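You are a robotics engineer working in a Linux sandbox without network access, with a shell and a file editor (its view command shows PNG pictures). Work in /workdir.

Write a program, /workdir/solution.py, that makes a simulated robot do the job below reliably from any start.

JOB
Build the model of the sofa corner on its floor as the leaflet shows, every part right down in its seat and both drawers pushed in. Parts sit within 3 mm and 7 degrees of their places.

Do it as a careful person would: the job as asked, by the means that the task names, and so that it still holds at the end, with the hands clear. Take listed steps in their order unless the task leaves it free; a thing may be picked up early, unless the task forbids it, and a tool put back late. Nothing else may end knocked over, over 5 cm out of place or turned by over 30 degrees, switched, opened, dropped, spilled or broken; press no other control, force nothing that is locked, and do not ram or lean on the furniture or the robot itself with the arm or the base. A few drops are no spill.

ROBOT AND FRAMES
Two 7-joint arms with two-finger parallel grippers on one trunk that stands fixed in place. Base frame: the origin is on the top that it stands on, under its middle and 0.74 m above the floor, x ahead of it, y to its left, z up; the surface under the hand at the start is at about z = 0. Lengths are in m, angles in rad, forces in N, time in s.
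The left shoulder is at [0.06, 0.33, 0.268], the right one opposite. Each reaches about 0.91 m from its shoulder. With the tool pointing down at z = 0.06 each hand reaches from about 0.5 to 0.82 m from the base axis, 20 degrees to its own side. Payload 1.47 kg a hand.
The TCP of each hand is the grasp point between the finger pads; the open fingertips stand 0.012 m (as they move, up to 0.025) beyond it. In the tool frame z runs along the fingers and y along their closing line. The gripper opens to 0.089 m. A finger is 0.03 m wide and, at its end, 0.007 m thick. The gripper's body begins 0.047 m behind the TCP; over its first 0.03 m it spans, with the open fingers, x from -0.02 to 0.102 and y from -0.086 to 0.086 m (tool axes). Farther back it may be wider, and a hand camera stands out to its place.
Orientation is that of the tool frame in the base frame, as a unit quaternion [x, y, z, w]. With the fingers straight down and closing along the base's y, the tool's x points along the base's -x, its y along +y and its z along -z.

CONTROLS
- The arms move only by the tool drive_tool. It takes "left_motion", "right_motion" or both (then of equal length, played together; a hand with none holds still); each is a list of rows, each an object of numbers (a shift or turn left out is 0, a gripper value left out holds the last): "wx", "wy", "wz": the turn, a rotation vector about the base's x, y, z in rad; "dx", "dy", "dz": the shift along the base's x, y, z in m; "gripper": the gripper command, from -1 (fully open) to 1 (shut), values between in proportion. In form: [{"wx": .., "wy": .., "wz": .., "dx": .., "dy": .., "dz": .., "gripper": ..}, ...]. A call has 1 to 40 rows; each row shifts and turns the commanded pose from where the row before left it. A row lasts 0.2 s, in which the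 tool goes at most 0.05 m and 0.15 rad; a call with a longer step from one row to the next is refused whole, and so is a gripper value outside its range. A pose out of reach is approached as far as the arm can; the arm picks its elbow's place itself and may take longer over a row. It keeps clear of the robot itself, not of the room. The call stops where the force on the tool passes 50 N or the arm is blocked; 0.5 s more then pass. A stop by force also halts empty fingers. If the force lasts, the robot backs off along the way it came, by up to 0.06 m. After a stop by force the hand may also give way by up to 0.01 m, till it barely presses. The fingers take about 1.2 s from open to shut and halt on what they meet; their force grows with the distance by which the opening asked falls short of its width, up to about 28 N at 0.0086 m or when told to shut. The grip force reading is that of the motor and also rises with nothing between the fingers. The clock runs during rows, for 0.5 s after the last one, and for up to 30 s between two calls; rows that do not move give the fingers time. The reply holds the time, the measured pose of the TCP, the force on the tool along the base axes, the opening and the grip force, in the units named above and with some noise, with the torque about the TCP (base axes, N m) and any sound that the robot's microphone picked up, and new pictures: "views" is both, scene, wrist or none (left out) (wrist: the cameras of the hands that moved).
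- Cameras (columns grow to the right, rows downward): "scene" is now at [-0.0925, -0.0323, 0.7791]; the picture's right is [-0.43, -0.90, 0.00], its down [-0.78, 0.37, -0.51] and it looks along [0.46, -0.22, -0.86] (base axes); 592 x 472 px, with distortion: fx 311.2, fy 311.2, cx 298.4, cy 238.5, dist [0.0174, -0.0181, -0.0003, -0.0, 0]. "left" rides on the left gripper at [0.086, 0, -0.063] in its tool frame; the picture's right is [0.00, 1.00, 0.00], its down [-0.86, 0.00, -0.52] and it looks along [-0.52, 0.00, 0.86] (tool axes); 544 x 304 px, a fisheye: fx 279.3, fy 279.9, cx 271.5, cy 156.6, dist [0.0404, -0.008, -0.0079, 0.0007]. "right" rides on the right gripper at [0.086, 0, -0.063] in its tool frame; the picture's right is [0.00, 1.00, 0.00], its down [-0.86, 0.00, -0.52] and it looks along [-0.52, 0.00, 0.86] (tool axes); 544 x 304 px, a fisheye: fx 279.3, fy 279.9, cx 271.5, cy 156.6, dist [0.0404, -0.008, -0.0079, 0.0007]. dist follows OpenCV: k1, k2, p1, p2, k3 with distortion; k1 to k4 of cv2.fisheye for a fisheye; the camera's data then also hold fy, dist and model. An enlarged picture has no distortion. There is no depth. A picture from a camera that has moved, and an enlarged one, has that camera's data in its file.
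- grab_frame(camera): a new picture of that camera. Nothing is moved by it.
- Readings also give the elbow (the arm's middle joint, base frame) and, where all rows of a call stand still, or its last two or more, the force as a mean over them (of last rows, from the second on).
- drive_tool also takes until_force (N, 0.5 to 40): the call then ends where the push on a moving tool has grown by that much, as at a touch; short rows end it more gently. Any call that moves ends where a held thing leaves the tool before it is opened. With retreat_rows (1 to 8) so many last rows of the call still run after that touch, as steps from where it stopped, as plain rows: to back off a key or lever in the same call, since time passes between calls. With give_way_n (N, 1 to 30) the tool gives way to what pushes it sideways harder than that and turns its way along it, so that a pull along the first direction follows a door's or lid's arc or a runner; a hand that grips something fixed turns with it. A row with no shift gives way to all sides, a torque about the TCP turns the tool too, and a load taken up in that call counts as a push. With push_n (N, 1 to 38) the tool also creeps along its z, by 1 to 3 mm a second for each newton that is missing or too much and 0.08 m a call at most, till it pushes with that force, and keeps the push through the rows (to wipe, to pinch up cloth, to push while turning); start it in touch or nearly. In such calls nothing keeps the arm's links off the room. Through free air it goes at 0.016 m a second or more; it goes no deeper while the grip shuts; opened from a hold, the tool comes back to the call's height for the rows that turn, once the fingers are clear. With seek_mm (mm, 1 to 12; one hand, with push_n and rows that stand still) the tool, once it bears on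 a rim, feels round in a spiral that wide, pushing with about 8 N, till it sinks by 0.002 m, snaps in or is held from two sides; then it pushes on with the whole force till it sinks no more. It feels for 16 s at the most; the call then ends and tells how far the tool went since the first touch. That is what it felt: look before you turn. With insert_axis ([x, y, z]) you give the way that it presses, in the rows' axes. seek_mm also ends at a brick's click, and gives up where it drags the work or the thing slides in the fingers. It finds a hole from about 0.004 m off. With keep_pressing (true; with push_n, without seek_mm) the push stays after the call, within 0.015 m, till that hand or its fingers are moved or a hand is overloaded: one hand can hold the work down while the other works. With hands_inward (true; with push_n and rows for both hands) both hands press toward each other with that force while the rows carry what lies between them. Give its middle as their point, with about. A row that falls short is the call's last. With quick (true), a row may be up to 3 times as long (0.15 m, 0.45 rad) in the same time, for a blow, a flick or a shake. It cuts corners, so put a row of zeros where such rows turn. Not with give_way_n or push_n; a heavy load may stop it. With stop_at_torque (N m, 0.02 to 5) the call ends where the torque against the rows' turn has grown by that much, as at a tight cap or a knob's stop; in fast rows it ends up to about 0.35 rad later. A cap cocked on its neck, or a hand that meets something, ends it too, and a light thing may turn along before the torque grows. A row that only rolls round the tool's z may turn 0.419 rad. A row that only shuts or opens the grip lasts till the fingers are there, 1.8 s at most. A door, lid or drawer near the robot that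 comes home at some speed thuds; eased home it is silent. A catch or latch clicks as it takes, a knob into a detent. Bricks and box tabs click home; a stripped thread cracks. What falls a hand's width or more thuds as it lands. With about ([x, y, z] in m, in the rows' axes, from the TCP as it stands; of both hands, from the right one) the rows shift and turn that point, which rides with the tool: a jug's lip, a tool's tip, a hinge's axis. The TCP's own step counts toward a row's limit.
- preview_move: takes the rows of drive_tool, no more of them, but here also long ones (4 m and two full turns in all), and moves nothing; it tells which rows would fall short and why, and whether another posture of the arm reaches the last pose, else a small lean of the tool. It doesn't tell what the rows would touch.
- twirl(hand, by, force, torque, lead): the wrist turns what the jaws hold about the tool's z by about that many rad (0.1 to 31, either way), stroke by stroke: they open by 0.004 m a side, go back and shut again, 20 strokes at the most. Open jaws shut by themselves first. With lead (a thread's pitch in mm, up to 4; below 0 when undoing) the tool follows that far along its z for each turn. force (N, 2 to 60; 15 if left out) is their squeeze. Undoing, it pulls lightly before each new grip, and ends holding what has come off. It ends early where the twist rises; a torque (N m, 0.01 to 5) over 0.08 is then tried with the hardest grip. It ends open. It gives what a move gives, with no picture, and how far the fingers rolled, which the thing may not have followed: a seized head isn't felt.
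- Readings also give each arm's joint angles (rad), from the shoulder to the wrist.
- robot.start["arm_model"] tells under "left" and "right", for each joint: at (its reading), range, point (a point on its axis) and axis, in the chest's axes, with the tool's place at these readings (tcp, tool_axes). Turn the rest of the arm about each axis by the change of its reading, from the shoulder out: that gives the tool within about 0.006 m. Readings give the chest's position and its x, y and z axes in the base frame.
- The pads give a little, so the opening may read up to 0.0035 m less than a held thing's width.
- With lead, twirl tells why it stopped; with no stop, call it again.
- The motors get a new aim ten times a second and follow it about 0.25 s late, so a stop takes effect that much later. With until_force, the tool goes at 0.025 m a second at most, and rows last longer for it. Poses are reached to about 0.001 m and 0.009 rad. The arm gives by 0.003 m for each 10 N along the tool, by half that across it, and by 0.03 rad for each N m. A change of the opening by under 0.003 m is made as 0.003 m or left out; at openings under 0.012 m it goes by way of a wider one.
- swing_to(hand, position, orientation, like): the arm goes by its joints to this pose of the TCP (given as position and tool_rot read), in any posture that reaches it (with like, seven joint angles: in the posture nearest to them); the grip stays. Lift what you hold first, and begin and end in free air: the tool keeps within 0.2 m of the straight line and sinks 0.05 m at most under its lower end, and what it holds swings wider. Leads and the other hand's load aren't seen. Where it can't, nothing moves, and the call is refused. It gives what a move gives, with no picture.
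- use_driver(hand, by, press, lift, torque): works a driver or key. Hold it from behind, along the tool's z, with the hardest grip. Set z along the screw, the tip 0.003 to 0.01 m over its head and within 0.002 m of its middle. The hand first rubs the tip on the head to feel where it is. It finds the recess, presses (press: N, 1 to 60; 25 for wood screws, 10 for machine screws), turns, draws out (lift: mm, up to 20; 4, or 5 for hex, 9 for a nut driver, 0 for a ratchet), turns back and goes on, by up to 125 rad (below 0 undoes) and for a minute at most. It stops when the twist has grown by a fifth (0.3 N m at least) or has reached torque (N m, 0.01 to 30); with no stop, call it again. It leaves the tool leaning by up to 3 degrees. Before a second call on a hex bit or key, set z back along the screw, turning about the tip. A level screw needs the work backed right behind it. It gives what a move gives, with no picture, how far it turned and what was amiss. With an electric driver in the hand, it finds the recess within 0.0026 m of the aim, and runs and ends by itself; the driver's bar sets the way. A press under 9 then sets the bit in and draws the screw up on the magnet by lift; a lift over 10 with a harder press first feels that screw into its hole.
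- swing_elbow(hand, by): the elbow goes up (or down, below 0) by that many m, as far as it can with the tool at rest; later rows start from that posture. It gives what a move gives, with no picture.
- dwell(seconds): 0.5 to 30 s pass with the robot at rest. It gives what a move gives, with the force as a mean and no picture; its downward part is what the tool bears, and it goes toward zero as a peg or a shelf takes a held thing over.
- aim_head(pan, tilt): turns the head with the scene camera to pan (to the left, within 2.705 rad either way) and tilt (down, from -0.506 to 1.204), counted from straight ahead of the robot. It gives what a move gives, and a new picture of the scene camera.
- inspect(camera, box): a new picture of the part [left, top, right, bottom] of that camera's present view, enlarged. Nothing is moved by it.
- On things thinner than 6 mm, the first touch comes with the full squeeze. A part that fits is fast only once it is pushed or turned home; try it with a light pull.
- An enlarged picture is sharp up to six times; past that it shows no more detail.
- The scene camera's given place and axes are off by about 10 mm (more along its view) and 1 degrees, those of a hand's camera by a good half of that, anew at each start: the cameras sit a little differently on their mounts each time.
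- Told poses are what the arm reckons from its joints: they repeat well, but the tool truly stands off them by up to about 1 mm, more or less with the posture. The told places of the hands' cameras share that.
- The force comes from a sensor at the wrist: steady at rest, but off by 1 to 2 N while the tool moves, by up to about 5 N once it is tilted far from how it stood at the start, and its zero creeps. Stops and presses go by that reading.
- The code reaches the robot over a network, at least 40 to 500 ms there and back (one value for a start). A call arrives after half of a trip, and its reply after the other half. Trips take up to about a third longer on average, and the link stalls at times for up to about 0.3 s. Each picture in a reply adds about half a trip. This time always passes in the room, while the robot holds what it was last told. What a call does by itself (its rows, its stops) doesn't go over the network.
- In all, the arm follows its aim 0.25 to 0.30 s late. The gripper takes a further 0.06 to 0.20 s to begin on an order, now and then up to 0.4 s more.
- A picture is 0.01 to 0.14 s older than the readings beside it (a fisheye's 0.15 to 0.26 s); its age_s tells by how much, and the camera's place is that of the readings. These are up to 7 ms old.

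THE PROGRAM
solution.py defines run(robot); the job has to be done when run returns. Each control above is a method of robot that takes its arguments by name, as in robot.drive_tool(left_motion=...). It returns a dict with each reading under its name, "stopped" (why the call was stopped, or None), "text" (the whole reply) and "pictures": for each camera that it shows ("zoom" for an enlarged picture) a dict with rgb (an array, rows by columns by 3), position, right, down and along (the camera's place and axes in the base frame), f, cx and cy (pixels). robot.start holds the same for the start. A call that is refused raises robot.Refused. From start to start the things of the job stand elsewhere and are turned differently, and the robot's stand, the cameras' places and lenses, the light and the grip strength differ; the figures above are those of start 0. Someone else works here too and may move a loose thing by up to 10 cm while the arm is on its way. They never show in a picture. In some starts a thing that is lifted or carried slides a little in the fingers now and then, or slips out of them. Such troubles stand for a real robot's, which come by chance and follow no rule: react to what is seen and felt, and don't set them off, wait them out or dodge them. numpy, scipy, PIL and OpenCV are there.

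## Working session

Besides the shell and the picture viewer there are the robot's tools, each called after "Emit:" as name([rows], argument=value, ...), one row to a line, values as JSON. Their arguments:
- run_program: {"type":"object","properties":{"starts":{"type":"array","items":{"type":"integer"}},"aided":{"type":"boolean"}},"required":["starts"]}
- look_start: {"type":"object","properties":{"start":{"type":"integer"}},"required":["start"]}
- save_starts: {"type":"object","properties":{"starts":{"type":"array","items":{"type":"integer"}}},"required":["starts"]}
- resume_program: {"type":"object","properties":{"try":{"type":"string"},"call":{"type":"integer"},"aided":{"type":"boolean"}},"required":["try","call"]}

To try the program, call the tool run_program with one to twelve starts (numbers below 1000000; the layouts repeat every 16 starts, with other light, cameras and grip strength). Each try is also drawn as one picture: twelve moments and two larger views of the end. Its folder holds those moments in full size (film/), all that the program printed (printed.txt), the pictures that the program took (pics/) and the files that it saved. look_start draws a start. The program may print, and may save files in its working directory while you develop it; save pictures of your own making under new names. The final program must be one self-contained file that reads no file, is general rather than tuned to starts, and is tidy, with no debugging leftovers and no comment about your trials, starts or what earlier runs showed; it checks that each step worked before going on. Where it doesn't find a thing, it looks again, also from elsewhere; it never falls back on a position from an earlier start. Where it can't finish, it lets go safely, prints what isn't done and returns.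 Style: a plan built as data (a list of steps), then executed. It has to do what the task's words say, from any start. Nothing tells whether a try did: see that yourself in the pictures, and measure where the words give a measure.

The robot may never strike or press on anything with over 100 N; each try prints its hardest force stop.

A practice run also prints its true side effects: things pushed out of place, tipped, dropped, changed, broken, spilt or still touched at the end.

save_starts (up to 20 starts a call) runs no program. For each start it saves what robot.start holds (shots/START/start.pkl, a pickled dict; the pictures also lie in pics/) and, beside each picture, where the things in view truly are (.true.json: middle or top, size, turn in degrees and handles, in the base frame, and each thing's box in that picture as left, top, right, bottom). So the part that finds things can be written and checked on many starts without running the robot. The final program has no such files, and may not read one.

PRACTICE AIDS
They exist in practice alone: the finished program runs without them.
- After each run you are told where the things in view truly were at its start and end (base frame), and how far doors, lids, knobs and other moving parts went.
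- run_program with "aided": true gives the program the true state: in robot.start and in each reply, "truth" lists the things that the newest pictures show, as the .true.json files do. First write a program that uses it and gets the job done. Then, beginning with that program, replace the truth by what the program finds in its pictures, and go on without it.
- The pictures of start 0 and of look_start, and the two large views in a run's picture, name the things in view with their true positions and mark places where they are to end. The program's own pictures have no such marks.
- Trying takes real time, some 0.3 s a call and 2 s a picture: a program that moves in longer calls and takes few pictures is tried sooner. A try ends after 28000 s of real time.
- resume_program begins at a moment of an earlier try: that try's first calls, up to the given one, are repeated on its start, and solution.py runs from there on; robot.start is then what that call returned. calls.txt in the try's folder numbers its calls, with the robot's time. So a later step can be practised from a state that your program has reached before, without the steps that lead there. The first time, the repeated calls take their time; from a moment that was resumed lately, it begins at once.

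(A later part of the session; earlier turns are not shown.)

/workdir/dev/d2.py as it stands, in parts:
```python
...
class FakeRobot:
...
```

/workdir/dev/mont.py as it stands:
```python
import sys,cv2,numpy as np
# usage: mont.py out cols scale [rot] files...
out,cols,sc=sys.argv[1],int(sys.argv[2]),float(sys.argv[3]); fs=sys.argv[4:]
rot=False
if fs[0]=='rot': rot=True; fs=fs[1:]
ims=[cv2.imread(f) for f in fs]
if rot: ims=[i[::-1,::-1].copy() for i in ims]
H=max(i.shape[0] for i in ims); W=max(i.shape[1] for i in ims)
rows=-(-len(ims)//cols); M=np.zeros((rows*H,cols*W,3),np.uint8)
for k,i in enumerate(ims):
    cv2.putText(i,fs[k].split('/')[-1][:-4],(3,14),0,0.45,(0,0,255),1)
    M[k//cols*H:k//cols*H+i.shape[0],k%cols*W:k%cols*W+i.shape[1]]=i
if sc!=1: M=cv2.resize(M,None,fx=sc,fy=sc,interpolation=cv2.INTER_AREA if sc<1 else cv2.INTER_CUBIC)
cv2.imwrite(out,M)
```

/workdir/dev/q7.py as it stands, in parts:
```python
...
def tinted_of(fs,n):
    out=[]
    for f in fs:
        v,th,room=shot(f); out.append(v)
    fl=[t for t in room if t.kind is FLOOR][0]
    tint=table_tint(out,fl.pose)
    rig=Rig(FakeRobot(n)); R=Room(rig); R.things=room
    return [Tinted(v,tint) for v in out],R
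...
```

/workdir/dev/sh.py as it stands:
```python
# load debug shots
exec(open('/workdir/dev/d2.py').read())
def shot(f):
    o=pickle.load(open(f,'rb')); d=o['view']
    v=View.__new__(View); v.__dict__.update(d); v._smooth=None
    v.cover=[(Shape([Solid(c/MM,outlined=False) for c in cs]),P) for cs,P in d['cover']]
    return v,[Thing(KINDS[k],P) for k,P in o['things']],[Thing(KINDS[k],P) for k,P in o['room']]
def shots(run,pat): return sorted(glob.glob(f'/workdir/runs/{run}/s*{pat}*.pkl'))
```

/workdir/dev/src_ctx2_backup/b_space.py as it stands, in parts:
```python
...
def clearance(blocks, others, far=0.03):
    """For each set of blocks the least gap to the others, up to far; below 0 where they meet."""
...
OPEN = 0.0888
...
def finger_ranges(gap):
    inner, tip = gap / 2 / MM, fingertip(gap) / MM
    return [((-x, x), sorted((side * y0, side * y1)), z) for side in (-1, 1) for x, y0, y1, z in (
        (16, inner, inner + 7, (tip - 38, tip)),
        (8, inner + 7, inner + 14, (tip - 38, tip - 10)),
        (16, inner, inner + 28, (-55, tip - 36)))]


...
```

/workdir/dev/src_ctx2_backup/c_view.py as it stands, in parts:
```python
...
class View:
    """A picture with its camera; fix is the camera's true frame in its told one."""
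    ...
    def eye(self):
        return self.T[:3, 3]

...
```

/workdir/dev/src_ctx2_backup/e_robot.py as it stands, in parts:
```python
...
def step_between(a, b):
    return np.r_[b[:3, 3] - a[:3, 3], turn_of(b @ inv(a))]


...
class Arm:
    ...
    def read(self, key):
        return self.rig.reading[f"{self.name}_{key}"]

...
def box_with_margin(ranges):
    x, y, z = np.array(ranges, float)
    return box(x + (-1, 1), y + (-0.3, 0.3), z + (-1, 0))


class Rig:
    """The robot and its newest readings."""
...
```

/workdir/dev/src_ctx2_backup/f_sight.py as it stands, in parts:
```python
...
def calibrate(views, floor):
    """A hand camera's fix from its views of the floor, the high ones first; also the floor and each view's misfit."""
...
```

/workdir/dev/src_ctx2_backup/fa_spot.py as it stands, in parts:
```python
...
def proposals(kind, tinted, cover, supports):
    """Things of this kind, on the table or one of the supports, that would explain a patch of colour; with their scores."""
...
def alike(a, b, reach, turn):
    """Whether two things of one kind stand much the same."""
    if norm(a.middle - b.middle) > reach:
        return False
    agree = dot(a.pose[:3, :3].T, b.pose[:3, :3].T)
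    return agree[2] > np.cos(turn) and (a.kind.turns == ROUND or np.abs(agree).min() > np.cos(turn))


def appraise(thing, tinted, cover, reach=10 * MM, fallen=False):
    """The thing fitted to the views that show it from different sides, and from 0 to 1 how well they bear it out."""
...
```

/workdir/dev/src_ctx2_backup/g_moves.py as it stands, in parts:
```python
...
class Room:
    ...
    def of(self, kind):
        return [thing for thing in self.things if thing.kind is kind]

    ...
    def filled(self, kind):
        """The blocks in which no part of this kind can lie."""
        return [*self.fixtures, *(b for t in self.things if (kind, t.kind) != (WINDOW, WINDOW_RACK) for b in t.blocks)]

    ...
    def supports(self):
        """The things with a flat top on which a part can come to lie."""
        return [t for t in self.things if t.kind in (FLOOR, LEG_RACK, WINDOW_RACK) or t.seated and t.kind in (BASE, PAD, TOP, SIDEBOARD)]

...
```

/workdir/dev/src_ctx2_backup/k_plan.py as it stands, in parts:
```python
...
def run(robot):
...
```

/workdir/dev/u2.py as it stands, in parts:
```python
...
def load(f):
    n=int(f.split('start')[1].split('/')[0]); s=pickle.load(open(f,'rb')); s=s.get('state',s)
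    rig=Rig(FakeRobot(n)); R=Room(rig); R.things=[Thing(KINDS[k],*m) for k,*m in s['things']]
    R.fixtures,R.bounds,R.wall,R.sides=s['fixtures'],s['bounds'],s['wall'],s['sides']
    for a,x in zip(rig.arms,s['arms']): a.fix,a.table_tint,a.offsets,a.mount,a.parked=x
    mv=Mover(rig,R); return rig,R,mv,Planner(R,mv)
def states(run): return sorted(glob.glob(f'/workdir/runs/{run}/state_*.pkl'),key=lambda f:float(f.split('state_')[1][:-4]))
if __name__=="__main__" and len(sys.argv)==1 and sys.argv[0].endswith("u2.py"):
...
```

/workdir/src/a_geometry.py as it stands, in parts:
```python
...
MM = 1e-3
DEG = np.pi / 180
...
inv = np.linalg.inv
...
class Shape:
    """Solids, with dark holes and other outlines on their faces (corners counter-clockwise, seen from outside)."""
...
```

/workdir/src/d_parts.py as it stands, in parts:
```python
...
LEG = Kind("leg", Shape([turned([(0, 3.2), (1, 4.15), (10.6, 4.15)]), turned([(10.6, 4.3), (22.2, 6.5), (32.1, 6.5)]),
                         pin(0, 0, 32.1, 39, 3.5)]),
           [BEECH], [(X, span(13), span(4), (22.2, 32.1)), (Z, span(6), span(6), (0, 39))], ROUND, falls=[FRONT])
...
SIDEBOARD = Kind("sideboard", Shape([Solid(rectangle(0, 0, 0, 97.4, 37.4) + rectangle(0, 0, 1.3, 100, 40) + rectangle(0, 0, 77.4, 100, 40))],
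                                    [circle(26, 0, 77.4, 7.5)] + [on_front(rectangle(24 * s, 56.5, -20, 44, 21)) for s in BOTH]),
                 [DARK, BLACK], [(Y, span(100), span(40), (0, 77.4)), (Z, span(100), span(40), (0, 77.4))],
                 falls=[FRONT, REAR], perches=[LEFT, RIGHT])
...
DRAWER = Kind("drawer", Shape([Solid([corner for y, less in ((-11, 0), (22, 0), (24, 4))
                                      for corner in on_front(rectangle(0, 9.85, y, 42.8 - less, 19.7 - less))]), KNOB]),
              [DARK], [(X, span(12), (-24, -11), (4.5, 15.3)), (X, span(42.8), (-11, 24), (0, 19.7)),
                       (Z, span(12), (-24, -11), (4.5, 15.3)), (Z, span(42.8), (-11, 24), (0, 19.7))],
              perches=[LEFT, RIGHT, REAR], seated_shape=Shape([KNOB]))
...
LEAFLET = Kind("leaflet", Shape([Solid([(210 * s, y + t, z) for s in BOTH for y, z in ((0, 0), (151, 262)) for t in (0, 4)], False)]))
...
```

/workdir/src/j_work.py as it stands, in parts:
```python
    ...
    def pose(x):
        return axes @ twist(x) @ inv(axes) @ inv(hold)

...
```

```bash
cd /workdir && cat src/h_survey.py
```

```text
# ---------------------------------------------------------------------------
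# Looking round the table
# ---------------------------------------------------------------------------

STOCK = {WINDOW: 1, BASE: 1, BACK: 1, SIDEBOARD: 1, LEG_RACK: 1, TOP: 1, PAD: 2, ARMREST: 2, DRAWER: 2,
         STAND: 1, VASE: 1, SHADE: 1, TRESTLE: 2, LEG: 4}
HEAD_TILT = 1.04
CALIBRATION_VIEWS = (((-110, -90, 220), -2.4), ((110, -80, 230), -0.3), ((-20, 60, 220), 1.8),     # place over the floor, yaw
                     ((90, 30, 130), 0.8), ((-90, 10, 130), -1.3), ((0, -90, 120), -2.6))


class Surveyor:
    """Finds out what stands where."""

    def __init__(self, rig, room, mover):
        self.rig, self.room, self.mover = rig, room, mover

    def find_floor(self):
        """Find the floor with the head camera."""
        self.mover.park_both()
        for pan in (0.0, -0.5, 0.5):
            view = self.rig.turn_head(pan, HEAD_TILT)
            guess = spot_floor(view, (0.35, 0), np.array([0.25, 0.55]), np.arange(0, 360, 3) * DEG)
            pose, found = sight_floor(self.rig.picture(apply(guess, FLOOR.shape.middle), 2.5), guess, 0.02, 4 * DEG)
            if found.match > 0.7:
                self.room.things.append(Thing(FLOOR, upright(*guess[:2, 3], 0, yaw_of(pose))))
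                return
        raise Trouble("the model's floor is not to be seen")

    def calibrate_hands(self):
        """Set both hand cameras right by views of the floor from several sides."""
        floor, height = self.room.floor, (0, UNKNOWN_HEIGHT)
        (left, front, _), (right, rear, _) = FLOOR.shape.low / MM, FLOOR.shape.high / MM
        unknown = list(carried(floor.pose, [block((-900, left), (-400, 400), height), block((right, 900), (-400, 400), height),
                                            block((left, right), (rear, 400), height), block((left, right), (-400, front), height),
                                            block((-900, 900), (rear + 150, 400), (0, 900))]))
        self.room.fixtures += unknown
        for arm in sorted(self.rig.arms, key=lambda a: -norm(a.chain.foot - floor.middle)):
            side, views = np.sign(arm.chain.foot[1]), []
            for (x, y, z), yaw in CALIBRATION_VIEWS:
                for nearer, higher in ((0, 0), (50, 0), (-60, 0), (100, 0), (100, 50), (170, 50), (240, 50)):
                    place = apply(floor.pose, np.array((side * (x - nearer), y, z + higher)) * MM)
                    if self.mover.visit(arm, pointing_down(place, side * yaw)):
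                        views.append(arm.wide_picture())
                        break
            fix, pose, misfits = calibrate(views, floor.pose)
            print(arm.name, len(views), np.round(np.array(misfits) * 1e3, 2))
            if len(misfits) < 3 or np.median(misfits) > 1 * MM:
                print(f"The {arm.name} hand's camera could not be set right; that hand stays idle.")
                continue
            arm.fix, floor.pose, arm.table_tint = fix, pose, table_tint(views, pose)
        del self.room.fixtures[-len(unknown):]

    def calibrate_head(self):
        self.mover.park_both()
        floor, views, sightings = self.room.floor, [], []
        for pan in (0.4, 0.0, -0.4):
            self.rig.turn_head(pan + np.arctan2(floor.middle[1], floor.middle[0] + 0.1), HEAD_TILT)
            views.append(self.rig.picture(floor.middle, 3))
            pose, found = sight_floor(views[-1], floor.pose, 0.04, 4 * DEG)
            if found.match > 0.7:
                sightings.append((views[-1].told, inv(views[-1].T) @ pose))
        if sightings:
            self.rig.head_fix = solve_fix(sightings, floor.pose, np.array([0.01] * 3 + [0.015] * 3 + [1e-5] * 3))[0]
        self.rig.table_tint = table_tint(views, floor.pose)

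    def find_leaflet(self):
        """Find the leaflet on its stand behind the floor, and by it the wall."""
        near = self.room.floor.pose @ upright(0.05, 0.19)
        view = self.rig.turn_head(float(np.arctan2(near[1, 3], near[0, 3] + 0.1)), HEAD_TILT - 0.15)
        view.cover = self.robot_cover()
        guesses = [Thing(LEAFLET, near @ upright(x, y)) for x, y in grid((0.2, 0.05), (0.05, 0.05))]
        leaflet, result = max((refit(guess, [view], (), 0.032, 8 * DEG, (8, 5, 4)) for guess in guesses), key=lambda pair: pair[1].evidence)
        say("leaflet", leaflet.middle * 1e3, result.match, result.seen)
        self.room.things.append(leaflet)
        self.room.add_wall(leaflet)

    def robot_cover(self, looking=None):
        """The robot's own links, as they hide the table from the head or from this arm's hand."""
        blocks = list(TRUNK)
        for arm in self.rig.arms:
            links, hand = arm.chain.links(arm.q)[0], carried(arm.tool, hand_blocks(arm.gap))
            blocks += [*links[:4], *hand[6:8]] if arm is looking else [*links, *hand]
        return as_cover(blocks)

    def head_views(self, places):
        self.mover.park_both()
        found, cover = [], self.robot_cover()
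        for place in places:
            if not self.rig.head.holds(self.rig.head.project(np.array(place)), 110) or not found:
                self.rig.turn_head(float(np.arctan2(place[1], place[0] + 0.1)), HEAD_TILT)
            view = self.rig.picture(np.array(place), 3)
            view.cover = cover
            found.append(Tinted(view, self.rig.table_tint))
        return found

    def hand_view(self, arm):
        view = arm.wide_picture()
        view.cover += self.robot_cover(arm)
        return Tinted(view, arm.table_tint)

    def views_all_round(self, offset=0.0):
        """Views of the whole table from the head and from both hands; offset shifts the hands' viewpoints."""
        middle = self.room.floor.middle
        found = self.head_views([(x, middle[1] + y, 0) for y in (0.45, 0.15, -0.15, -0.45) for x in (0.18, 0.48)])
        for arm in self.mover.working_arms:
            for count, bearing in enumerate(np.arange(-1.4, 1.41, 0.35) + offset):
                above = arm.chain.forward(arm.chain.poised(bearing))[0][0][:3, 3]
                if abs(above[1] - middle[1]) < KIT_REACH + 0.05 and above[1] * np.sign(arm.chain.foot[1]) > -0.1:
                    inward = pointing_down(above, bearing + np.pi + 0.35 * (-1) ** count, -0.1)
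                    outward = pointing_down(above, bearing, -0.2)
                    for tool in (inward, outward)[:2 - count % 2]:
                        if self.mover.visit(arm, tool):
                            found.append(self.hand_view(arm))
        return found

    def close_views(self, place, count, height=0.2):
        """Views of a place by the hands, from different sides."""
        found, sides = [], []
        for arm in sorted(self.mover.working_arms, key=lambda a: abs(norm((place - a.chain.foot)[:2]) - 0.4) + 0.1 * a.parked):
            bearing = np.arctan2(*(place - arm.chain.foot)[1::-1])
            for tilt, turn in itertools.product((0.0, 0.35), (0, 2.1, -2.1, 1.05, -1.05, 2.8, -2.8)):
                back = (height + 0.063) * np.tan(0.45 + tilt) - 0.086 - 0.063 * np.sin(tilt)
                tool = pointing_down(apply(upright(*place[:2], height, bearing + turn), (-back, 0, 0)), bearing + turn, tilt)
                side = unit(arm.camera(tool)[:3, 3] - place)
                if len(found) < count and all(side @ other < 0.93 for other in sides) and self.mover.visit(arm, tool):
                    found.append(self.hand_view(arm))
                    sides.append(side)
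        return found

    def absent(self, tinted):
        """The loose parts that these views should show and don't."""
        gone = []
        for thing in self.room.things:
            if thing.kind.grips and not thing.seated:
                contrasts = [c for c in (seen.contrast(thing, self.room.cover([thing])) for seen in tinted) if c is not None]
                if contrasts and max(contrasts) < 0.25:
                    say("faint", thing.kind.name, (thing.middle * 1e3).round(), np.array(contrasts))
                gone += [thing] * bool(contrasts and max(contrasts) < 0.06)
        return gone

    def settle_doubt(self, thing):
        """Tell the sides of a part apart by a closer look."""
        merit, seen = appraise(thing, self.close_views(thing.middle, 3, 0.17), self.room.cover([thing]), 5 * MM, thing.fallen)
        say("doubt", thing.kind.name, merit, yaw_of(seen.pose @ inv(thing.pose)) / DEG, seen.doubt)
        thing.pose, thing.doubt = seen.pose if merit > 0.3 else thing.pose, False

    def look_again(self, lost, seat):
        """Find a part that has gone missing: in or on a seat, round where it was last known to be, or anywhere."""
        self.room.things = [thing for thing in self.room.things if thing is not lost]
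        self.room.losses.append(lost)
        tinted = self.close_views(lost.middle * (1, 1, 0.5), 3)
        for thing in self.absent(tinted):
            self.room.things.remove(thing)
        views, cover, known = [seen.view for seen in tinted], self.room.cover(), self.room.of(lost.kind)
        near = seat is not None and norm(seat.pose[:3, 3] - lost.pose[:3, 3]) < 0.06
        caught, match = find_at_seat(lost.kind, seat, views, cover) if near else (None, 0.0)
        if match < CERTAIN:
            self.add_missing(tinted, True)
        rivals = [thing for thing in self.room.of(lost.kind) if thing not in known]
        if match > max([FAIR] + [refit_freely(thing, views, cover, (1 * MM, 0.01), CLOSING)[1].match for thing in rivals]):
            self.room.things = [thing for thing in self.room.things if thing not in rivals] + [caught]
        for k, t in enumerate(tinted):
            show("again" + lost.kind.name.replace(" ", ""), t.view, [x for x in self.room.things if x.kind in STOCK and not x.seated][::-1])
        self.add_missing(tinted, True)
        self.take_stock(tinted)

    def unseated(self):
        """The seated parts that views of the model don't bear out."""
        floor, gone = self.room.floor, []
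        views = [seen.view for x in (-0.07, 0.1) for seen in self.close_views(apply(floor.pose, (x, -0.02, 0.07)), 3, 0.24)]
        for thing in [thing for thing in self.room.things if thing.seated]:
            shape, cover = thing.kind.seated_shape, self.room.cover([thing])
            results = [refit_freely(thing, [view], cover, (1.5 * MM, 0.01), (2, 1.3, 1), shape)[1] for view in views]
            showing = [view for view, result in zip(views, results) if result.seen > 0.15]
            found = refit_freely(thing, showing, cover, (3 * MM, 0.03), CLOSING, shape)[0]
            say("review", thing.kind.name, *(f"{r.match:.2f}/{r.seen:.2f}" for r in results), (found.middle - thing.middle) * 1e3)
            faint = max((r.match for r in results if r.seen > 0.15), default=0) < (0.45 if thing.kind.mirrors else 0.7)
            if len(showing) > 1 and (faint or norm(found.middle - thing.middle) > IN_PLACE + 0.5 * MM):
                gone.append(thing)
        for view in views:
            show("review", view, [thing for thing in self.room.things if thing.seated])
        return gone

    def missing(self):
        return {kind: count - len(self.room.of(kind)) for kind, count in STOCK.items() if count > len(self.room.of(kind))}

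    def add_missing(self, tinted, fallen):
        for kind, count in self.missing().items():
            for thing in discover(kind, count, tinted, self.room, fallen):
                say("found", kind.name, thing.middle * 1e3, thing.pose[2, :3], yaw_of(thing.pose) / DEG, thing.info)
                rack = thing.pose @ inv(WINDOW.rests[0])
                if kind is WINDOW and abs(rack[2, 3]) < 3 * MM and rack[2, 2] > 0.99:
                    self.room.things = [t for t in self.room.things if t.kind is not WINDOW_RACK] + [Thing(WINDOW_RACK, rack)]

    def survey(self):
        """Take the first stock, and set the leaflet's place right by the same views."""
        tinted, leaflet = self.views_all_round(), self.room.of(LEAFLET)[0]
        found, result = refit(leaflet, [seen.view for seen in tinted], (), 0.012, 3 * DEG, (8, 5, 4))
        say("leaflet", (found.middle - leaflet.middle) * 1e3, result.match)
        leaflet.pose = found.pose
        self.add_missing(tinted, False)
        self.take_stock(tinted, False, (0.17, 0.09))

    def take_stock(self, tinted=(), fallen=True, offsets=(0.0, 0.17)):
        """Find all parts of the kit, looking again from elsewhere for those not seen at first."""
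        for offset in offsets:
            if self.missing():
                tinted = [*tinted, *self.views_all_round(offset)]
                self.add_missing(tinted, fallen)
        self.room.fence()
```

```bash
cd /workdir && grep -v "^found" runs/041_start31/log.txt | cut -c1-200 | tail -14; grep "^found side" runs/041_start31/log.txt; R=runs/041_start31; rm -f pics/m.png; python dev/mont.py pics/m.png 3 0.75 $(ls $R/s0*.jpg | head -6); cat dev/q7.py | head -30
```

```text
== sideboard t 169.90 307
seat R sideboard from [ 475. -266.   39.] w40 t-0/-0 m9/9 h[0, 0, 59] so22 to [ 365.88 -272.37   20.  ] [0. 0. 1.]
look sideboard [0.1  0.34 0.  ] 0.07 0.98 1.00
grip 40.30 40.00 [ 1.03  0.14  0.01 -0.06 -0.22  1.08] 0.00 0.25 0.86
TROUBLE the sideboard could not be gripped
== sideboard t 213.90 321
rivals sideboard [([0.0, 0.0, 1.0], np.float64(0.902)), ([0.0, 0.0, 1.0], np.float64(1.477)), ([-0.0, 0.0, -1.0], np.float64(0.578)), ([0.0, 0.0, -1.0], np.float64(0.575))]
rivals sideboard [([0.0, 0.0, 1.0], np.float64(0.902)), ([0.0, 0.0, 1.0], np.float64(1.477)), ([-0.0, 0.0, -1.0], np.float64(0.578)), ([0.0, 0.0, -1.0], np.float64(0.575))]
rivals sideboard [([0.0, 0.0, 1.0], np.float64(1.489)), ([0.0, 0.0, 1.0], np.float64(2.531)), ([-0.0, 0.0, -1.0], np.float64(1.129)), ([0.0, 0.0, -1.0], np.float64(0.942))]
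rivals sideboard [([0.0, 0.0, 1.0], np.float64(1.487)), ([0.0, 0.0, 1.0], np.float64(2.522)), ([-0.0, 0.0, -1.0], np.float64(1.032)), ([0.0, 0.0, -1.0], np.float64(0.841))]
== sideboard t 413.50 584
rivals sideboard [([0.0, 0.0, 1.0], np.float64(1.415)), ([0.0, 0.0, 1.0], np.float64(2.632)), ([-0.0, 0.0, -1.0], np.float64(0.776)), ([0.0, 0.0, -1.0], np.float64(0.795))]
rivals sideboard [([0.0, 0.0, 1.0], np.float64(1.397)), ([0.0, 0.0, 1.0], np.float64(2.635)), ([-0.0, 0.0, -1.0], np.float64(0.65)), ([0.0, 0.0, -1.0], np.float64(0.851))]
floor pose [ 340.34 -120.29    0.  ] -90.17
found sideboard [ 475.34 -266.26   38.7 ] [0. 0. 1.] -101.61 ([0.7, 0.51, 0.53, 0.38, 0.61], 0.92)
exec(open('/workdir/dev/sh.py').read())
def say(*a): print(*a)
def tinted_of(fs,n):
    out=[]
    for f in fs:
        v,th,room=shot(f); out.append(v)
    fl=[t for t in room if t.kind is FLOOR][0]
    tint=table_tint(out,fl.pose)
    rig=Rig(FakeRobot(n)); R=Room(rig); R.things=room
    return [Tinted(v,tint) for v in out],R
if __name__=='__main__':
    T,R=tinted_of(shots('021_start2','again')[:3],2)
    t0=time.time(); 
    for t in discover(LEG,1,T,R,True): print(t.middle*1e3,t.pose[2,:3],yaw_of(t.pose)/DEG,t.info)
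    print(time.time()-t0,[(round(m,2),(t.middle*1e3).round()) for m,t in LOG[-1][1]])
```

View /workdir/pics/m.png

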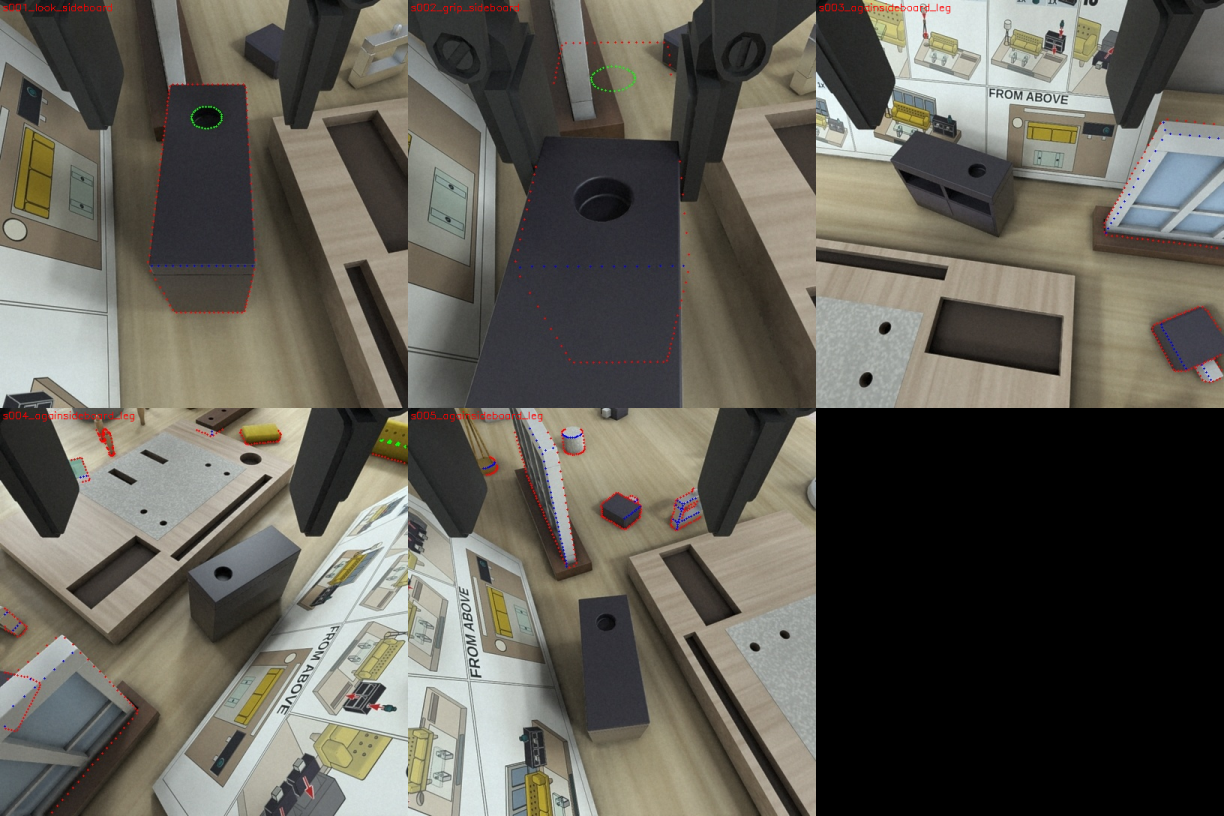

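```bash
cd /workdir && cat src/g_moves.py
```

```text
# ---------------------------------------------------------------------------
# What stands on the table, and the arms' ways through it
# ---------------------------------------------------------------------------

TABLE = block((-500, 1500), (-1500, 1500), (-100, 0))
UNKNOWN_HEIGHT = 160    # mm: how tall things are taken to be until they are known
UPWARD, ACROSS, DOWNWARD = slice(0, 7), slice(6, 31), slice(30, 37)


def pointing_down(position, yaw, tilt=0.0):
    """A tool frame whose camera looks toward yaw; tilt raises its view."""
    return upright(*position, yaw) @ frame(turn=(0, -tilt, 0)) @ DOWN


def ways(foot, start, goal):
    """Paths from one tool frame to another, cheapest first: up, round the arm's foot at one height, and down."""
    along = np.r_[np.zeros(6), np.linspace(0, 1, 25), np.ones(6)]
    ends = np.array([start[:3, 3], goal[:3, 3]]) - foot
    bearing = np.interp(along, (0, 1), np.arctan2(ends[:, 1], ends[:, 0]))
    radius = np.interp(along, (0, 1), norm(ends[:, :2], axis=1))
    short = yaw_of(goal @ inv(start))
    options = []
    for turn in (short, short - np.copysign(2 * np.pi, short)):
        rest = turn_of(upright(0, 0, 0, -turn) @ goal @ inv(start))
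        turns = Rotation.from_rotvec(np.outer(along, turn * UP)) * Rotation.from_rotvec(np.outer(along, rest))
        path = np.tile(np.eye(4), (len(along), 1, 1))
        path[:, :3, :3] = turns.as_matrix() @ start[:3, :3]
        low, high = np.sort(ends[:, 2])
        levels = [(low + rise, 0.1 - rise / 4) for rise in (0, 0.03, 0.06, 0.11) if low + rise < high - 0.02]
        levels += [(high + rise, rise) for rise in (0, 0.025, 0.05, 0.09, 0.14, 0.21)]
        for (level, rise), bulge in itertools.product(levels, (0, 0.08, -0.08, 0.16)):
            r = radius + bulge * np.sqrt(np.abs(np.sin(np.pi * along)))
            z = np.interp(np.arange(len(along)), (0, 6, 30, 36), (ends[0, 2], level, level, ends[1, 2]))
            path[:, :3, 3] = foot + np.c_[r * np.cos(bearing), r * np.sin(bearing), z]
            options.append((rise + 0.6 * abs(bulge) + 0.04 * abs(turn), path.copy()))
    return np.array([path for _, path in sorted(options, key=lambda option: option[0])])


class Room:
    """The things known to be on the table, and the blocks of what is only to be kept clear of."""

    def __init__(self, rig):
        self.things, self.bounds, self.fixtures = [], [], [TABLE, *TRUNK]
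        self.fixtures += [arm.chain.column for arm in rig.arms]
        self.wall, self.sides = 1500, (0, 0)
        self.losses = []        # parts as they were thought to stand when they had to be looked for again

    def of(self, kind):
        return [thing for thing in self.things if thing.kind is kind]

    def loose(self, kind):
        return [thing for thing in self.of(kind) if not thing.seated]

    def times_lost(self, thing):
        return sum(other.kind is thing.kind and alike(other, thing, 10 * MM, 20 * DEG) for other in self.losses)

    @property
    def floor(self):
        return self.of(FLOOR)[0]

    def blocks(self, without=()):
        return [*self.fixtures, *self.bounds, *(b for t in self.things if t not in without for b in t.blocks)]

    def filled(self, kind):
        """The blocks in which no part of this kind can lie."""
        return [*self.fixtures, *(b for t in self.things if (kind, t.kind) != (WINDOW, WINDOW_RACK) for b in t.blocks)]

    def fence(self):
        """Keep clear of the wall, and of whatever stands to either side of the known things."""
        ahead, across, _ = np.vstack([thing.corners for thing in self.things if not thing.seated]).T / MM
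        self.sides = min(self.sides[0], across.min() - 65), max(self.sides[1], across.max() + 65)
        self.wall = max(self.wall, ahead.max() + 5)
        self.bounds = [block((self.wall, 1500), (-1500, 1500), (0, 1500))]
        for side in (-1500, self.sides[0]), (self.sides[1], 1500):
            self.bounds += [block((-100, self.wall), side, (0, UNKNOWN_HEIGHT)), block((self.wall - 150, self.wall), side, (0, 280))]

    def add_wall(self, leaflet):
        self.wall = apply(leaflet.pose, (0, 0.175, 0))[0] / MM
        self.bounds = [block((self.wall, 1500), (-1500, 1500), (0, 1500))]

    def supports(self):
        """The things with a flat top on which a part can come to lie."""
        return [t for t in self.things if t.kind in (FLOOR, LEG_RACK, WINDOW_RACK) or t.seated and t.kind in (BASE, PAD, TOP, SIDEBOARD)]

    def cover(self, without=()):
        return [(t.kind.shape, t.pose) for t in self.things if t not in without]


class Mover:
    """Plans and makes the arms' moves. One arm works while the other is parked."""

    def __init__(self, rig, room):
        self.rig, self.room = rig, room

    def robot_blocks(self, arm):
        """The trunk, the parked arm, and this one's own column."""
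        other = self.rig.other(arm)
        parked = np.vstack([other.chain.links(other.parking)[0],
                            carried(other.chain.forward(other.parking)[0][0], hand_blocks(OPEN))])
        parked[1:, 4, 0] += 0.008
        return [*TRUNK, *parked, arm.chain.column]

    def obstacles(self, arm, without=()):
        return [*self.room.blocks(without), *self.robot_blocks(arm)]

    def arm_room(self, arm, q, obstacles):
        """The least of the links' clearance and of the joints' leeway (0.1 rad counting as 0.01 m)."""
        flat = q.reshape(-1, 7)
        links = clearance(arm.chain.links(flat)[:, 4:], obstacles) - 0.004
        return np.minimum(links, 0.1 * (arm.chain.leeway(flat) - 0.03)).reshape(q.shape[:-1])

    def routes(self, arm, start, q, goal, gap=OPEN, load=None):
        """The open paths to a tool frame with their last postures. load is a thing and its pose in the tool frame."""
        obstacles = self.obstacles(arm, load[:1] if load else ())
        paths = ways(arm.chain.foot, start, goal)
        aside = np.minimum(*(norm(paths[..., :2, 3] - end[:2, 3], axis=2) for end in (start, goal)))
        need = np.full(aside.shape, 1 * MM)
        need[:, ACROSS] = np.minimum(3 * MM + 0.3 * aside[:, ACROSS], 12 * MM)
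        room = clearance(carried(paths, hand_blocks(gap)), obstacles) - need
        room[:, :6] -= np.minimum(room[:, :1] - 1 * MM, 0)
        if load:
            cargo = carried(paths[:, 6:] @ load[1], load[0].kind.bulk)
            room[:, 6:] = np.minimum(room[:, 6:], clearance(cargo, obstacles) - need[:, 6:])
        paths = paths[room.min(1) >= 0]
        if not len(paths):
            return []
        postures, miss = arm.chain.follow(paths, q)
        room = self.arm_room(arm, postures, obstacles)
        good = (miss < 1 * MM) & (room[:, -1] >= 0) & (room.min(1) >= np.minimum(room[:, 0] - 2 * MM, 0))
        return list(zip(paths[good], postures[good, -1]))

    def go(self, arm, goal, gap=OPEN, load=None):
        """Bring the tool to a frame; False if there is no way."""
        self.park(self.rig.other(arm))
        for path, _ in self.routes(arm, arm.aim, arm.q, goal, gap, load)[:6]:
            if arm.can_follow(path[1:]):
                stopped = arm.drive(path[UPWARD], path[ACROSS], path[DOWNWARD], rest=2, pace=0.03 if load else 0.045,
                                    grip=None if load else gap)
                if stopped:
                    raise Trouble(f"the {arm.name} arm was stopped: {stopped}")
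                return True
        return False

    def rise(self, arm):
        """Bring the empty hand up to where it can swing."""
        high = arm.chain.forward(arm.chain.above(arm.aim))[0][0]
        climb = high[2, 3] - arm.aim[2, 3]
        if climb < 0.02:
            return
        if norm((arm.aim[:3, 3] - arm.chain.foot)[:2]) > 0.3 and arm.can_follow([raised(arm.aim, climb)]):
            arm.drive(raised(arm.aim, climb), rest=0)
        elif not self.go(arm, high, arm.gap):
            arm.drive(raised(shifted(arm.aim, -0.06 * arm.aim[:3, 2]), 0.08), rest=0)

    def approaches(self, arm, goal, gap):
        """The routes to a tool frame from the poised posture above it."""
        above = arm.chain.above(goal)
        return self.routes(arm, arm.chain.forward(above)[0][0], above, goal, gap)

    def visit(self, arm, goal, gap=OPEN):
        """Bring the empty hand to a tool frame from a fresh posture above it; False if there is no way."""
        if not self.approaches(arm, goal, gap):
            return False
        self.park(self.rig.other(arm))
        self.rise(arm)
        arm.swing(arm.chain.above(goal))
        return self.go(arm, goal, gap)

    def line(self, arm, start, q, goal):
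        """The posture at the end of a straight move, or None if the arm can't make it."""
        path = np.array(paced([start, goal], 0.02))
        postures, miss = arm.chain.follow(path[None], q)
        return postures[0, -1] if miss[0] < 1 * MM and self.arm_room(arm, postures, self.obstacles(arm)).min() >= 0 else None

    def park(self, arm):
        if not arm.parked:
            self.rise(arm)
            arm.swing(arm.parking)
            arm.parked = True

    def park_both(self):
        """Park first the arm that has less far to go."""
        for arm in sorted(self.rig.arms, key=lambda a: abs(a.q[0] - a.parking[0])):
            self.park(arm)

    @property
    def working_arms(self):
        return [arm for arm in self.rig.arms if arm.table_tint is not None]
```

```bash
cd /workdir && cat > dev/y4.py <<'E'
exec(open('/workdir/dev/q7.py').read().split("if __name__")[0])
def case(run,kind,pat,k=0):
    fs=shots(run,pat)[3*k:3*k+3]
    T,R=tinted_of(fs,int(run.split('start')[1])%16)
    R.things=[t for t in R.things if t.kind is not kind or kind in (LEG,DRAWER)]
    st=pickle.load(open(fs[0],'rb'))['state']
    seated={tuple(np.round(p[:3,3],4)) for n,p,s,*_ in st['things'] if s}
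    for t in R.things: t.seated=tuple(np.round(t.pose[:3,3],4)) in seated
    cover=R.cover()
    props=proposals(kind,T,cover,R.supports())
    print(run,kind.name,len(props))
    tried=[]
    for sc,t in props:
        if any(alike(t,u,7*MM,20*DEG) for u in tried): continue
        tried.append(t)
        if len(tried)>LIMIT: break
        worst=min(R.things,key=lambda o:clearance(t.blocks,o.blocks))
        c0=clearance(t.blocks,R.filled(kind))
        m,u=appraise(t,T,cover,fallen=True)
        w2=min(R.things,key=lambda o:clearance(u.blocks,o.blocks))
        print('  %.2f'%sc,(t.middle*1e3).round(),t.pose[2,:3].round(1),'%s %.0f'%(worst.kind.name,c0*1e3),'-> %.2f'%m,(u.middle*1e3).round(),u.pose[2,:3].round(2),getattr(u,'info',None),'%s %.0f'%(w2.kind.name,1e3*clearance(u.blocks,R.filled(kind))))
    return T,R
LIMIT=5
def say(*a): pass
if __name__=='__main__':
    T,R=case('041_start31',SIDEBOARD,'againsideboard')
    L=R.of(LEAFLET)[0]; print('leaflet',L.pose[:3,3]*1e3)
    case('040_start40',SIDEBOARD,'againsideboard',len(shots('040_start40','againsideboard'))//3-1)
    case('041_start33',SIDEBOARD,'againsideboard')
    case('041_start38',SIDEBOARD,'againsideboard',len(shots('041_start38','againsideboard'))//3-1)
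E
python dev/y4.py; rm -f pics/m.png; python dev/mont.py pics/m.png 3 0.7 $(ls runs/040_start40/s*againsideboard*.jpg | tail -3) $(ls runs/041_start38/s*againsideboard*.jpg | tail -3)
```

```text
041_start31 sideboard 16
  0.59 [ 494. -209.   50.] [1. 0. 0.] leaflet -7 -> 0.08 [ 494. -209.   50.] [-1. -0.  0.] ([0.09, 0.56, 0.19], 0.44) leaflet -11
  0.56 [ 490. -211.   39.] [0. 0. 1.] leaflet -5 -> 0.59 [ 490. -212.   39.] [0. 0. 1.] ([0.21, 0.66, 0.63], 0.94) leaflet -9
  0.48 [ 478. -219.   50.] [1. 0. 0.] leaflet 0 -> 0.09 [ 494. -210.   50.] [-1. -0.  0.] ([0.09, 0.58, 0.2], 0.44) leaflet -11
  0.45 [ 518. -185.   20.] [0. 1. 0.] leaflet -30 -> 0.05 [ 513. -181.   20.] [-0.  1. -0.] ([0.05, 0.41, 0.18], 0.37) leaflet -30
  0.41 [ 500. -233.   20.] [0. 1. 0.] leaflet -22 -> 0.07 [ 509. -217.   20.] [-0.  1. -0.] ([0.05, 0.5, 0.09], 0.45) leaflet -24
leaflet [ 535.13 -185.25    0.  ]
040_start40 sideboard 15
  0.66 [522. -45.  20.] [0. 1. 0.] leaflet -5 -> 0.72 [523. -44.  20.] [-0.  1. -0.] ([0.65, 0.64, 0.76], 0.93) leaflet -5
  0.63 [523. -43.  20.] [0. 1. 0.] leaflet -4 -> 0.72 [523. -44.  20.] [0. 1. 0.] ([0.65, 0.64, 0.75], 0.93) leaflet -5
  0.59 [555. -24.  50.] [1. 0. 0.] leaflet 0 -> 0.04 [553. -20.  50.] [-1.  0. -0.] ([0.2, 0.57, 0.03], 0.3) leaflet 0
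  0.57 [511. -34.  50.] [1. 0. 0.] leaflet 0 -> 0.09 [511. -33.  50.] [-1. -0.  0.] ([0.26, 0.08, 0.64], 0.44) leaflet -0
  0.56 [536. -38.  39.] [0. 0. 1.] leaflet 0 -> 0.06 [536. -44.  39.] [ 0.  0. -1.] ([0.19, 0.58, 0.33], 0.34) leaflet -5
041_start33 sideboard 31
  0.62 [ 349. -371.   69.] [0. 0. 1.] floor -0 -> 0.21 [ 355. -371.   66.] [ 0.1   0.2  -0.97] ([0.71, 0.48, 0.3], 0.57) floor -10
  0.55 [ 373. -383.   39.] [0. 0. 1.] floor -30 -> 0.27 [ 372. -383.   39.] [ 0.  0. -1.] ([0.69], 0.64) floor -30
  0.55 [ 371. -367.   39.] [0. 0. 1.] floor -30 -> 0.23 [ 370. -367.   39.] [ 0.  0. -1.] ([0.4], 0.67) floor -30
  0.50 [ 371. -359.   80.] [1. 0. 0.] floor 0 -> 0.08 [ 369. -353.   80.] [-1.  0. -0.] ([0.55, 0.07, 0.19], 0.43) floor 0
  0.48 [ 367. -363.   50.] [0. 1. 0.] floor -0 -> 0.05 [ 375. -365.   50.] [0. 1. 0.] ([-0.03, 0.17, 0.48], 0.39) floor -0
041_start38 sideboard 18
  0.59 [ 392. -375.   50.] [0. 1. 0.] drawer -22 -> 0.50 [ 392. -376.   50.] [ 0. -1. -0.] ([0.4, 0.42, 0.62], 0.86) drawer -22
  0.50 [ 361. -369.   80.] [1. 0. 0.] drawer -26 -> 0.06 [ 366. -366.   80.] [1. 0. 0.] ([0.45, -0.02, 0.14], 0.41) drawer -29
  0.48 [ 414. -344.   80.] [1. 0. 0.] floor 0 -> 0.07 [ 410. -338.   80.] [-1.  0. -0.] ([0.4, 0.06, 0.14], 0.46) floor 0
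  0.47 [ 371. -372.   39.] [0. 0. 1.] drawer -30 -> 0.23 [ 373. -371.   39.] [ 0.  0. -1.] ([0.26], 0.77) floor -30
  0.43 [ 396. -363.   69.] [0. 0. 1.] drawer -27 -> 0.04 [ 402. -351.   69.] [ 0.  0. -1.] ([0.15, 0.27, 0.08], 0.37) drawer -13
```

View /workdir/pics/m.png

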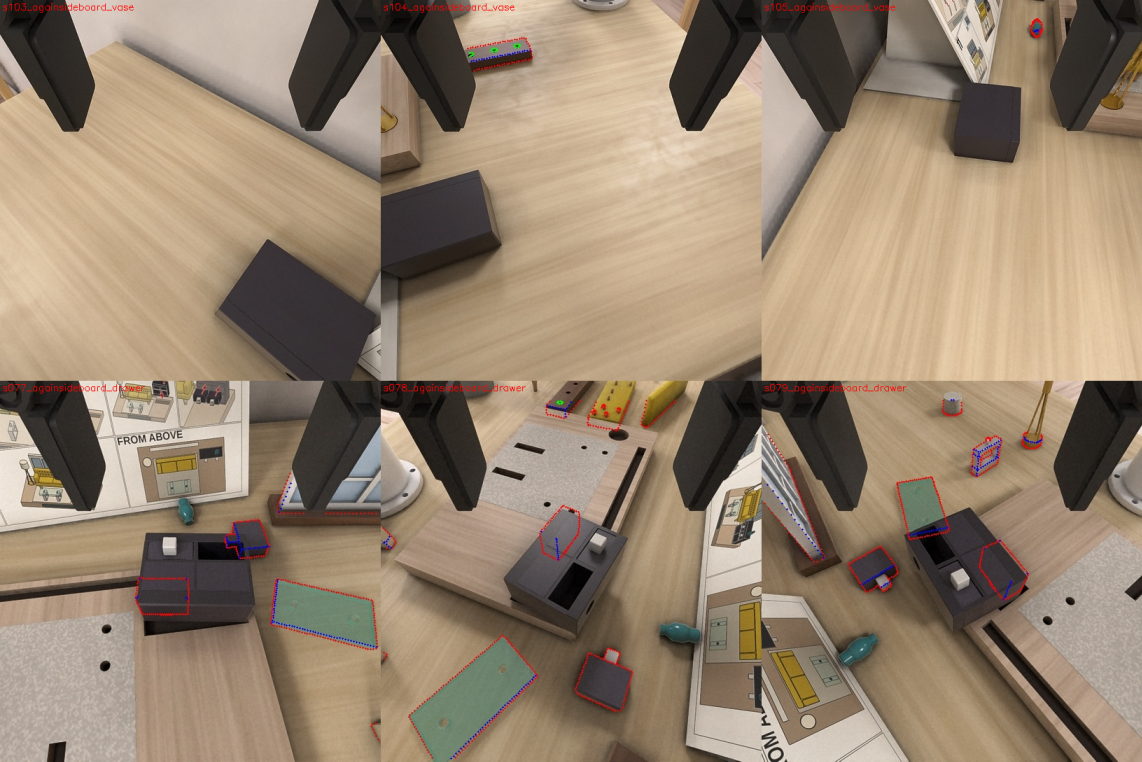

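```bash
cd /workdir && R=runs/041_start42; ls $R/pics | head -40 | tr '\n' ' '; echo; grep -h "^right\|^left" runs/0[34]*_start*/printed.txt | awk '{print}' | python -c "
import sys,re
import numpy as np
n=0
for l in sys.stdin:
    m=re.match(r'(left|right) (\d) \[(.*)\]',l)
    if m:
        v=np.array(m.group(3).split(),float); n+=1
        if len(v)<4 or v.max()>1 or len(v)<int(m.group(2)): print(l.strip())
print(n)"; cat $R/pics/$(ls $R/pics | grep json | sed -n 8p); cat dev/d2.py | head -40
```

```text
000_left.json 000_left.png 000_right.json 000_right.png 000_scene.json 000_scene.png 006_scene.json 006_scene.png 007_zoom.json 007_zoom.png 012_zoom.json 012_zoom.png 019_zoom.json 019_zoom.png 028_zoom.json 028_zoom.png 035_zoom.json 035_zoom.png 042_zoom.json 042_zoom.png 051_zoom.json 051_zoom.png 058_zoom.json 058_zoom.png 066_zoom.json 066_zoom.png 073_zoom.json 073_zoom.png 080_zoom.json 080_zoom.png 085_scene.json 085_scene.png 086_zoom.json 086_zoom.png 087_scene.json 087_scene.png 088_zoom.json 088_zoom.png 089_scene.json 089_scene.png 
right 5 [0.22 0.2  0.14]
right 5 [11.44  0.83  1.99  0.24]
72
{"position": [0.4287, -0.2862, 0.2837], "right": [-0.9738, -0.2273, 0.0042], "down": [-0.1927, 0.835, 0.5156], "along": [-0.1207, 0.5013, -0.8568], "f": 364.4, "cx": 271.8, "cy": 271.2, "age_s": 0.208}# offline access to survey2.pkl
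exec(open('/workdir/dev/chk.py').read().split("if __name__")[0])
LOG=[]
class FakeRobot:
    class Refused(Exception): pass
    def __init__(s,n): s.start=pickle.load(open(f'/workdir/shots/{n%16}/start.pkl','rb'))
def load2(n,views=True):
    o=pickle.load(open(latest(n),'rb'))
    rig=Rig(FakeRobot(n)); room=Room(rig); room.things=[Thing(KINDS[k],P) for k,P in o['room']]
    T=[]
    if views:
        for d in o['views']:
            v=View.__new__(View); v.__dict__.update(d); v._smooth=None
            v.cover=[(Shape([Solid(c/MM,outlined=False) for c in cs]),P) for cs,P in d['cover']]
            k=0 if 'tool' not in d else 1+int(norm(v.eye[:2]-rig.arms[1].chain.foot[:2])<norm(v.eye[:2]-rig.arms[0].chain.foot[:2]))
            T.append(Tinted(v,o['tint'][k]))
    return rig,room,T
```

```bash
cd /workdir && cat > dev/y5.py <<'E'
exec(open('/workdir/dev/sh.py').read())
import json
from PIL import Image
def load_pic(f):
    d=json.load(open(f)); d['rgb']=np.array(Image.open(f[:-4]+'png').convert('RGB')); return {k:(np.array(v) if isinstance(v,list) else v) for k,v in d.items()}
def cal_views(run):
    fs=sorted(glob.glob(f'/workdir/runs/{run}/pics/*.json'))
    out=[]; seen_head=0
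    for f in fs:
        n=int(f.split('/')[-1][:3]) if f.split('/')[-1][3]=='_' else 9999
        if n==0 or n>130: continue
        d=json.load(open(f))
        if 'scene' in f and out: break
        if 'zoom' in f and d['position'][2]<0.6: out.append((n,f))
    return out
def make(f,lens,mount):
    v=View(load_pic(f)); v.tool=v.told@inv(mount)
    v.cover=[(Shape([box_with_margin(r) for r in finger_ranges(OPEN)]),v.tool)]
    v.bounds[:,1]=np.clip(v.centre[1]+v.focal[1]*np.array((-0.78,0.68)),0,v.size[1]-1)
    return v
if __name__=='__main__':
    run=sys.argv[1]
    L=cal_views(run); print([n for n,_ in L])
    rig=Rig(FakeRobot(int(run.split('start')[1])))
    st=pickle.load(open(sorted(glob.glob(f'runs/{run}/state_*.pkl'))[0],'rb'))
    floor=st['things'][0][1]
    views=[make(f,None,rig.arms[1].mount) for _,f in L[-5:]]
    _s=solve_fix
    def solve_fix(*a):
        r=_s(*a); print('   n',len(a[0]),'fix',step_between(np.eye(4),r[0])*1e3,'floor',r[1][:2,3]*1e3,r[2]*1e3); return r
    _f=fit_freely
    def fit_freely(view,*a,**k):
        r=_f(view,*a,**k); print(views.index(view),r[1].x*1e3,'%.2f %.2f'%(r[1].match,r[1].seen)); return r
    calibrate(views,floor)
    cv2.imwrite('pics/m.png',cv2.resize(np.hstack([v.rgb[::-1,::-1,::-1] for v in views]),None,fx=0.5,fy=0.5))
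E
python dev/y5.py 041_start42
```

```text
[12, 19, 28, 35, 42, 51, 58, 66, 73, 80]
0 [ -3.79   1.51  -4.02 -15.04  24.15   1.24] 0.87 0.47
0 [-0.79  0.5  -0.76  0.23  3.25 -1.3 ] 0.81 0.47
   n 1 fix [ -0.36   5.41 -10.43  29.31   8.87   4.8 ] floor [ 340.57 -224.52] [0.02]
1 [ -2.63  -5.37   9.36 -40.9   -5.97  -7.04] 1.00 0.75
1 [-0.02 -0.1   0.13 -1.67 -0.58 -0.48] 1.00 0.75
   n 2 fix [ -0.87  -6.15   0.95 -15.51   0.25   1.61] floor [ 337.42 -217.38] [6.75 0.8 ]
2 [ 0.77  1.55  0.66 -8.54 -5.46 -3.79] 1.00 1.00
2 [ 0.03 -0.03 -0.1  -0.82 -0.6   0.05] 1.00 1.00
   n 3 fix [ -4.83  -5.27   1.24 -12.38   0.63   1.14] floor [ 339.67 -220.76] [9.98 1.15 1.31]
3 [-0.79  0.25 -0.04 -0.62 -1.69 -2.88] 1.00 0.85
   n 4 fix [ -5.91  -4.87   1.32 -11.61   3.04   0.48] floor [ 339.63 -220.81] [10.6   0.72  1.01  0.33]
4 [ 0.55 -0.53  1.48 -0.16  2.92 -1.59] 1.00 0.72
   n 5 fix [-5.52 -3.99  1.73 -8.34  0.83  0.5 ] floor [ 339.63 -221.11] [10.91  0.81  0.73  0.49  0.35]
0 [-0.12  0.07  0.84 -0.73  0.52 -0.97] 1.00 0.51
   n 5 fix [-6.19 -3.98  1.94 -7.87  3.01  0.92] floor [ 339.6  -221.22] [0.65 0.55 0.54 0.22 0.46]
1 [ 0.47 -0.19 -0.58 -1.77 -0.78  0.68] 1.00 0.75
   n 5 fix [-6.13 -3.81  1.86 -7.39  2.81  0.87] floor [ 339.61 -221.22] [0.54 0.53 0.23 0.5  0.66]
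2 [ 0.2   0.03 -0.13 -2.1   1.44  0.  ] 1.00 1.00
   n 5 fix [-6.08 -3.87  1.87 -7.62  2.62  0.8 ] floor [ 339.62 -221.22] [0.52 0.22 0.52 0.66 0.36]
3 [-0.35  0.03 -0.19 -2.21  1.09  0.03] 1.00 0.85
   n 5 fix [-6.14 -3.8   1.84 -7.4   2.83  0.9 ] floor [ 339.62 -221.22] [0.24 0.51 0.66 0.35 0.41]
4 [-0.09 -0.07  0.26 -0.64  0.63 -0.17] 1.00 0.73
   n 5 fix [-6.16 -3.72  1.85 -7.02  2.84  0.73] floor [ 339.6  -221.19] [0.49 0.7  0.38 0.4  0.19]
```

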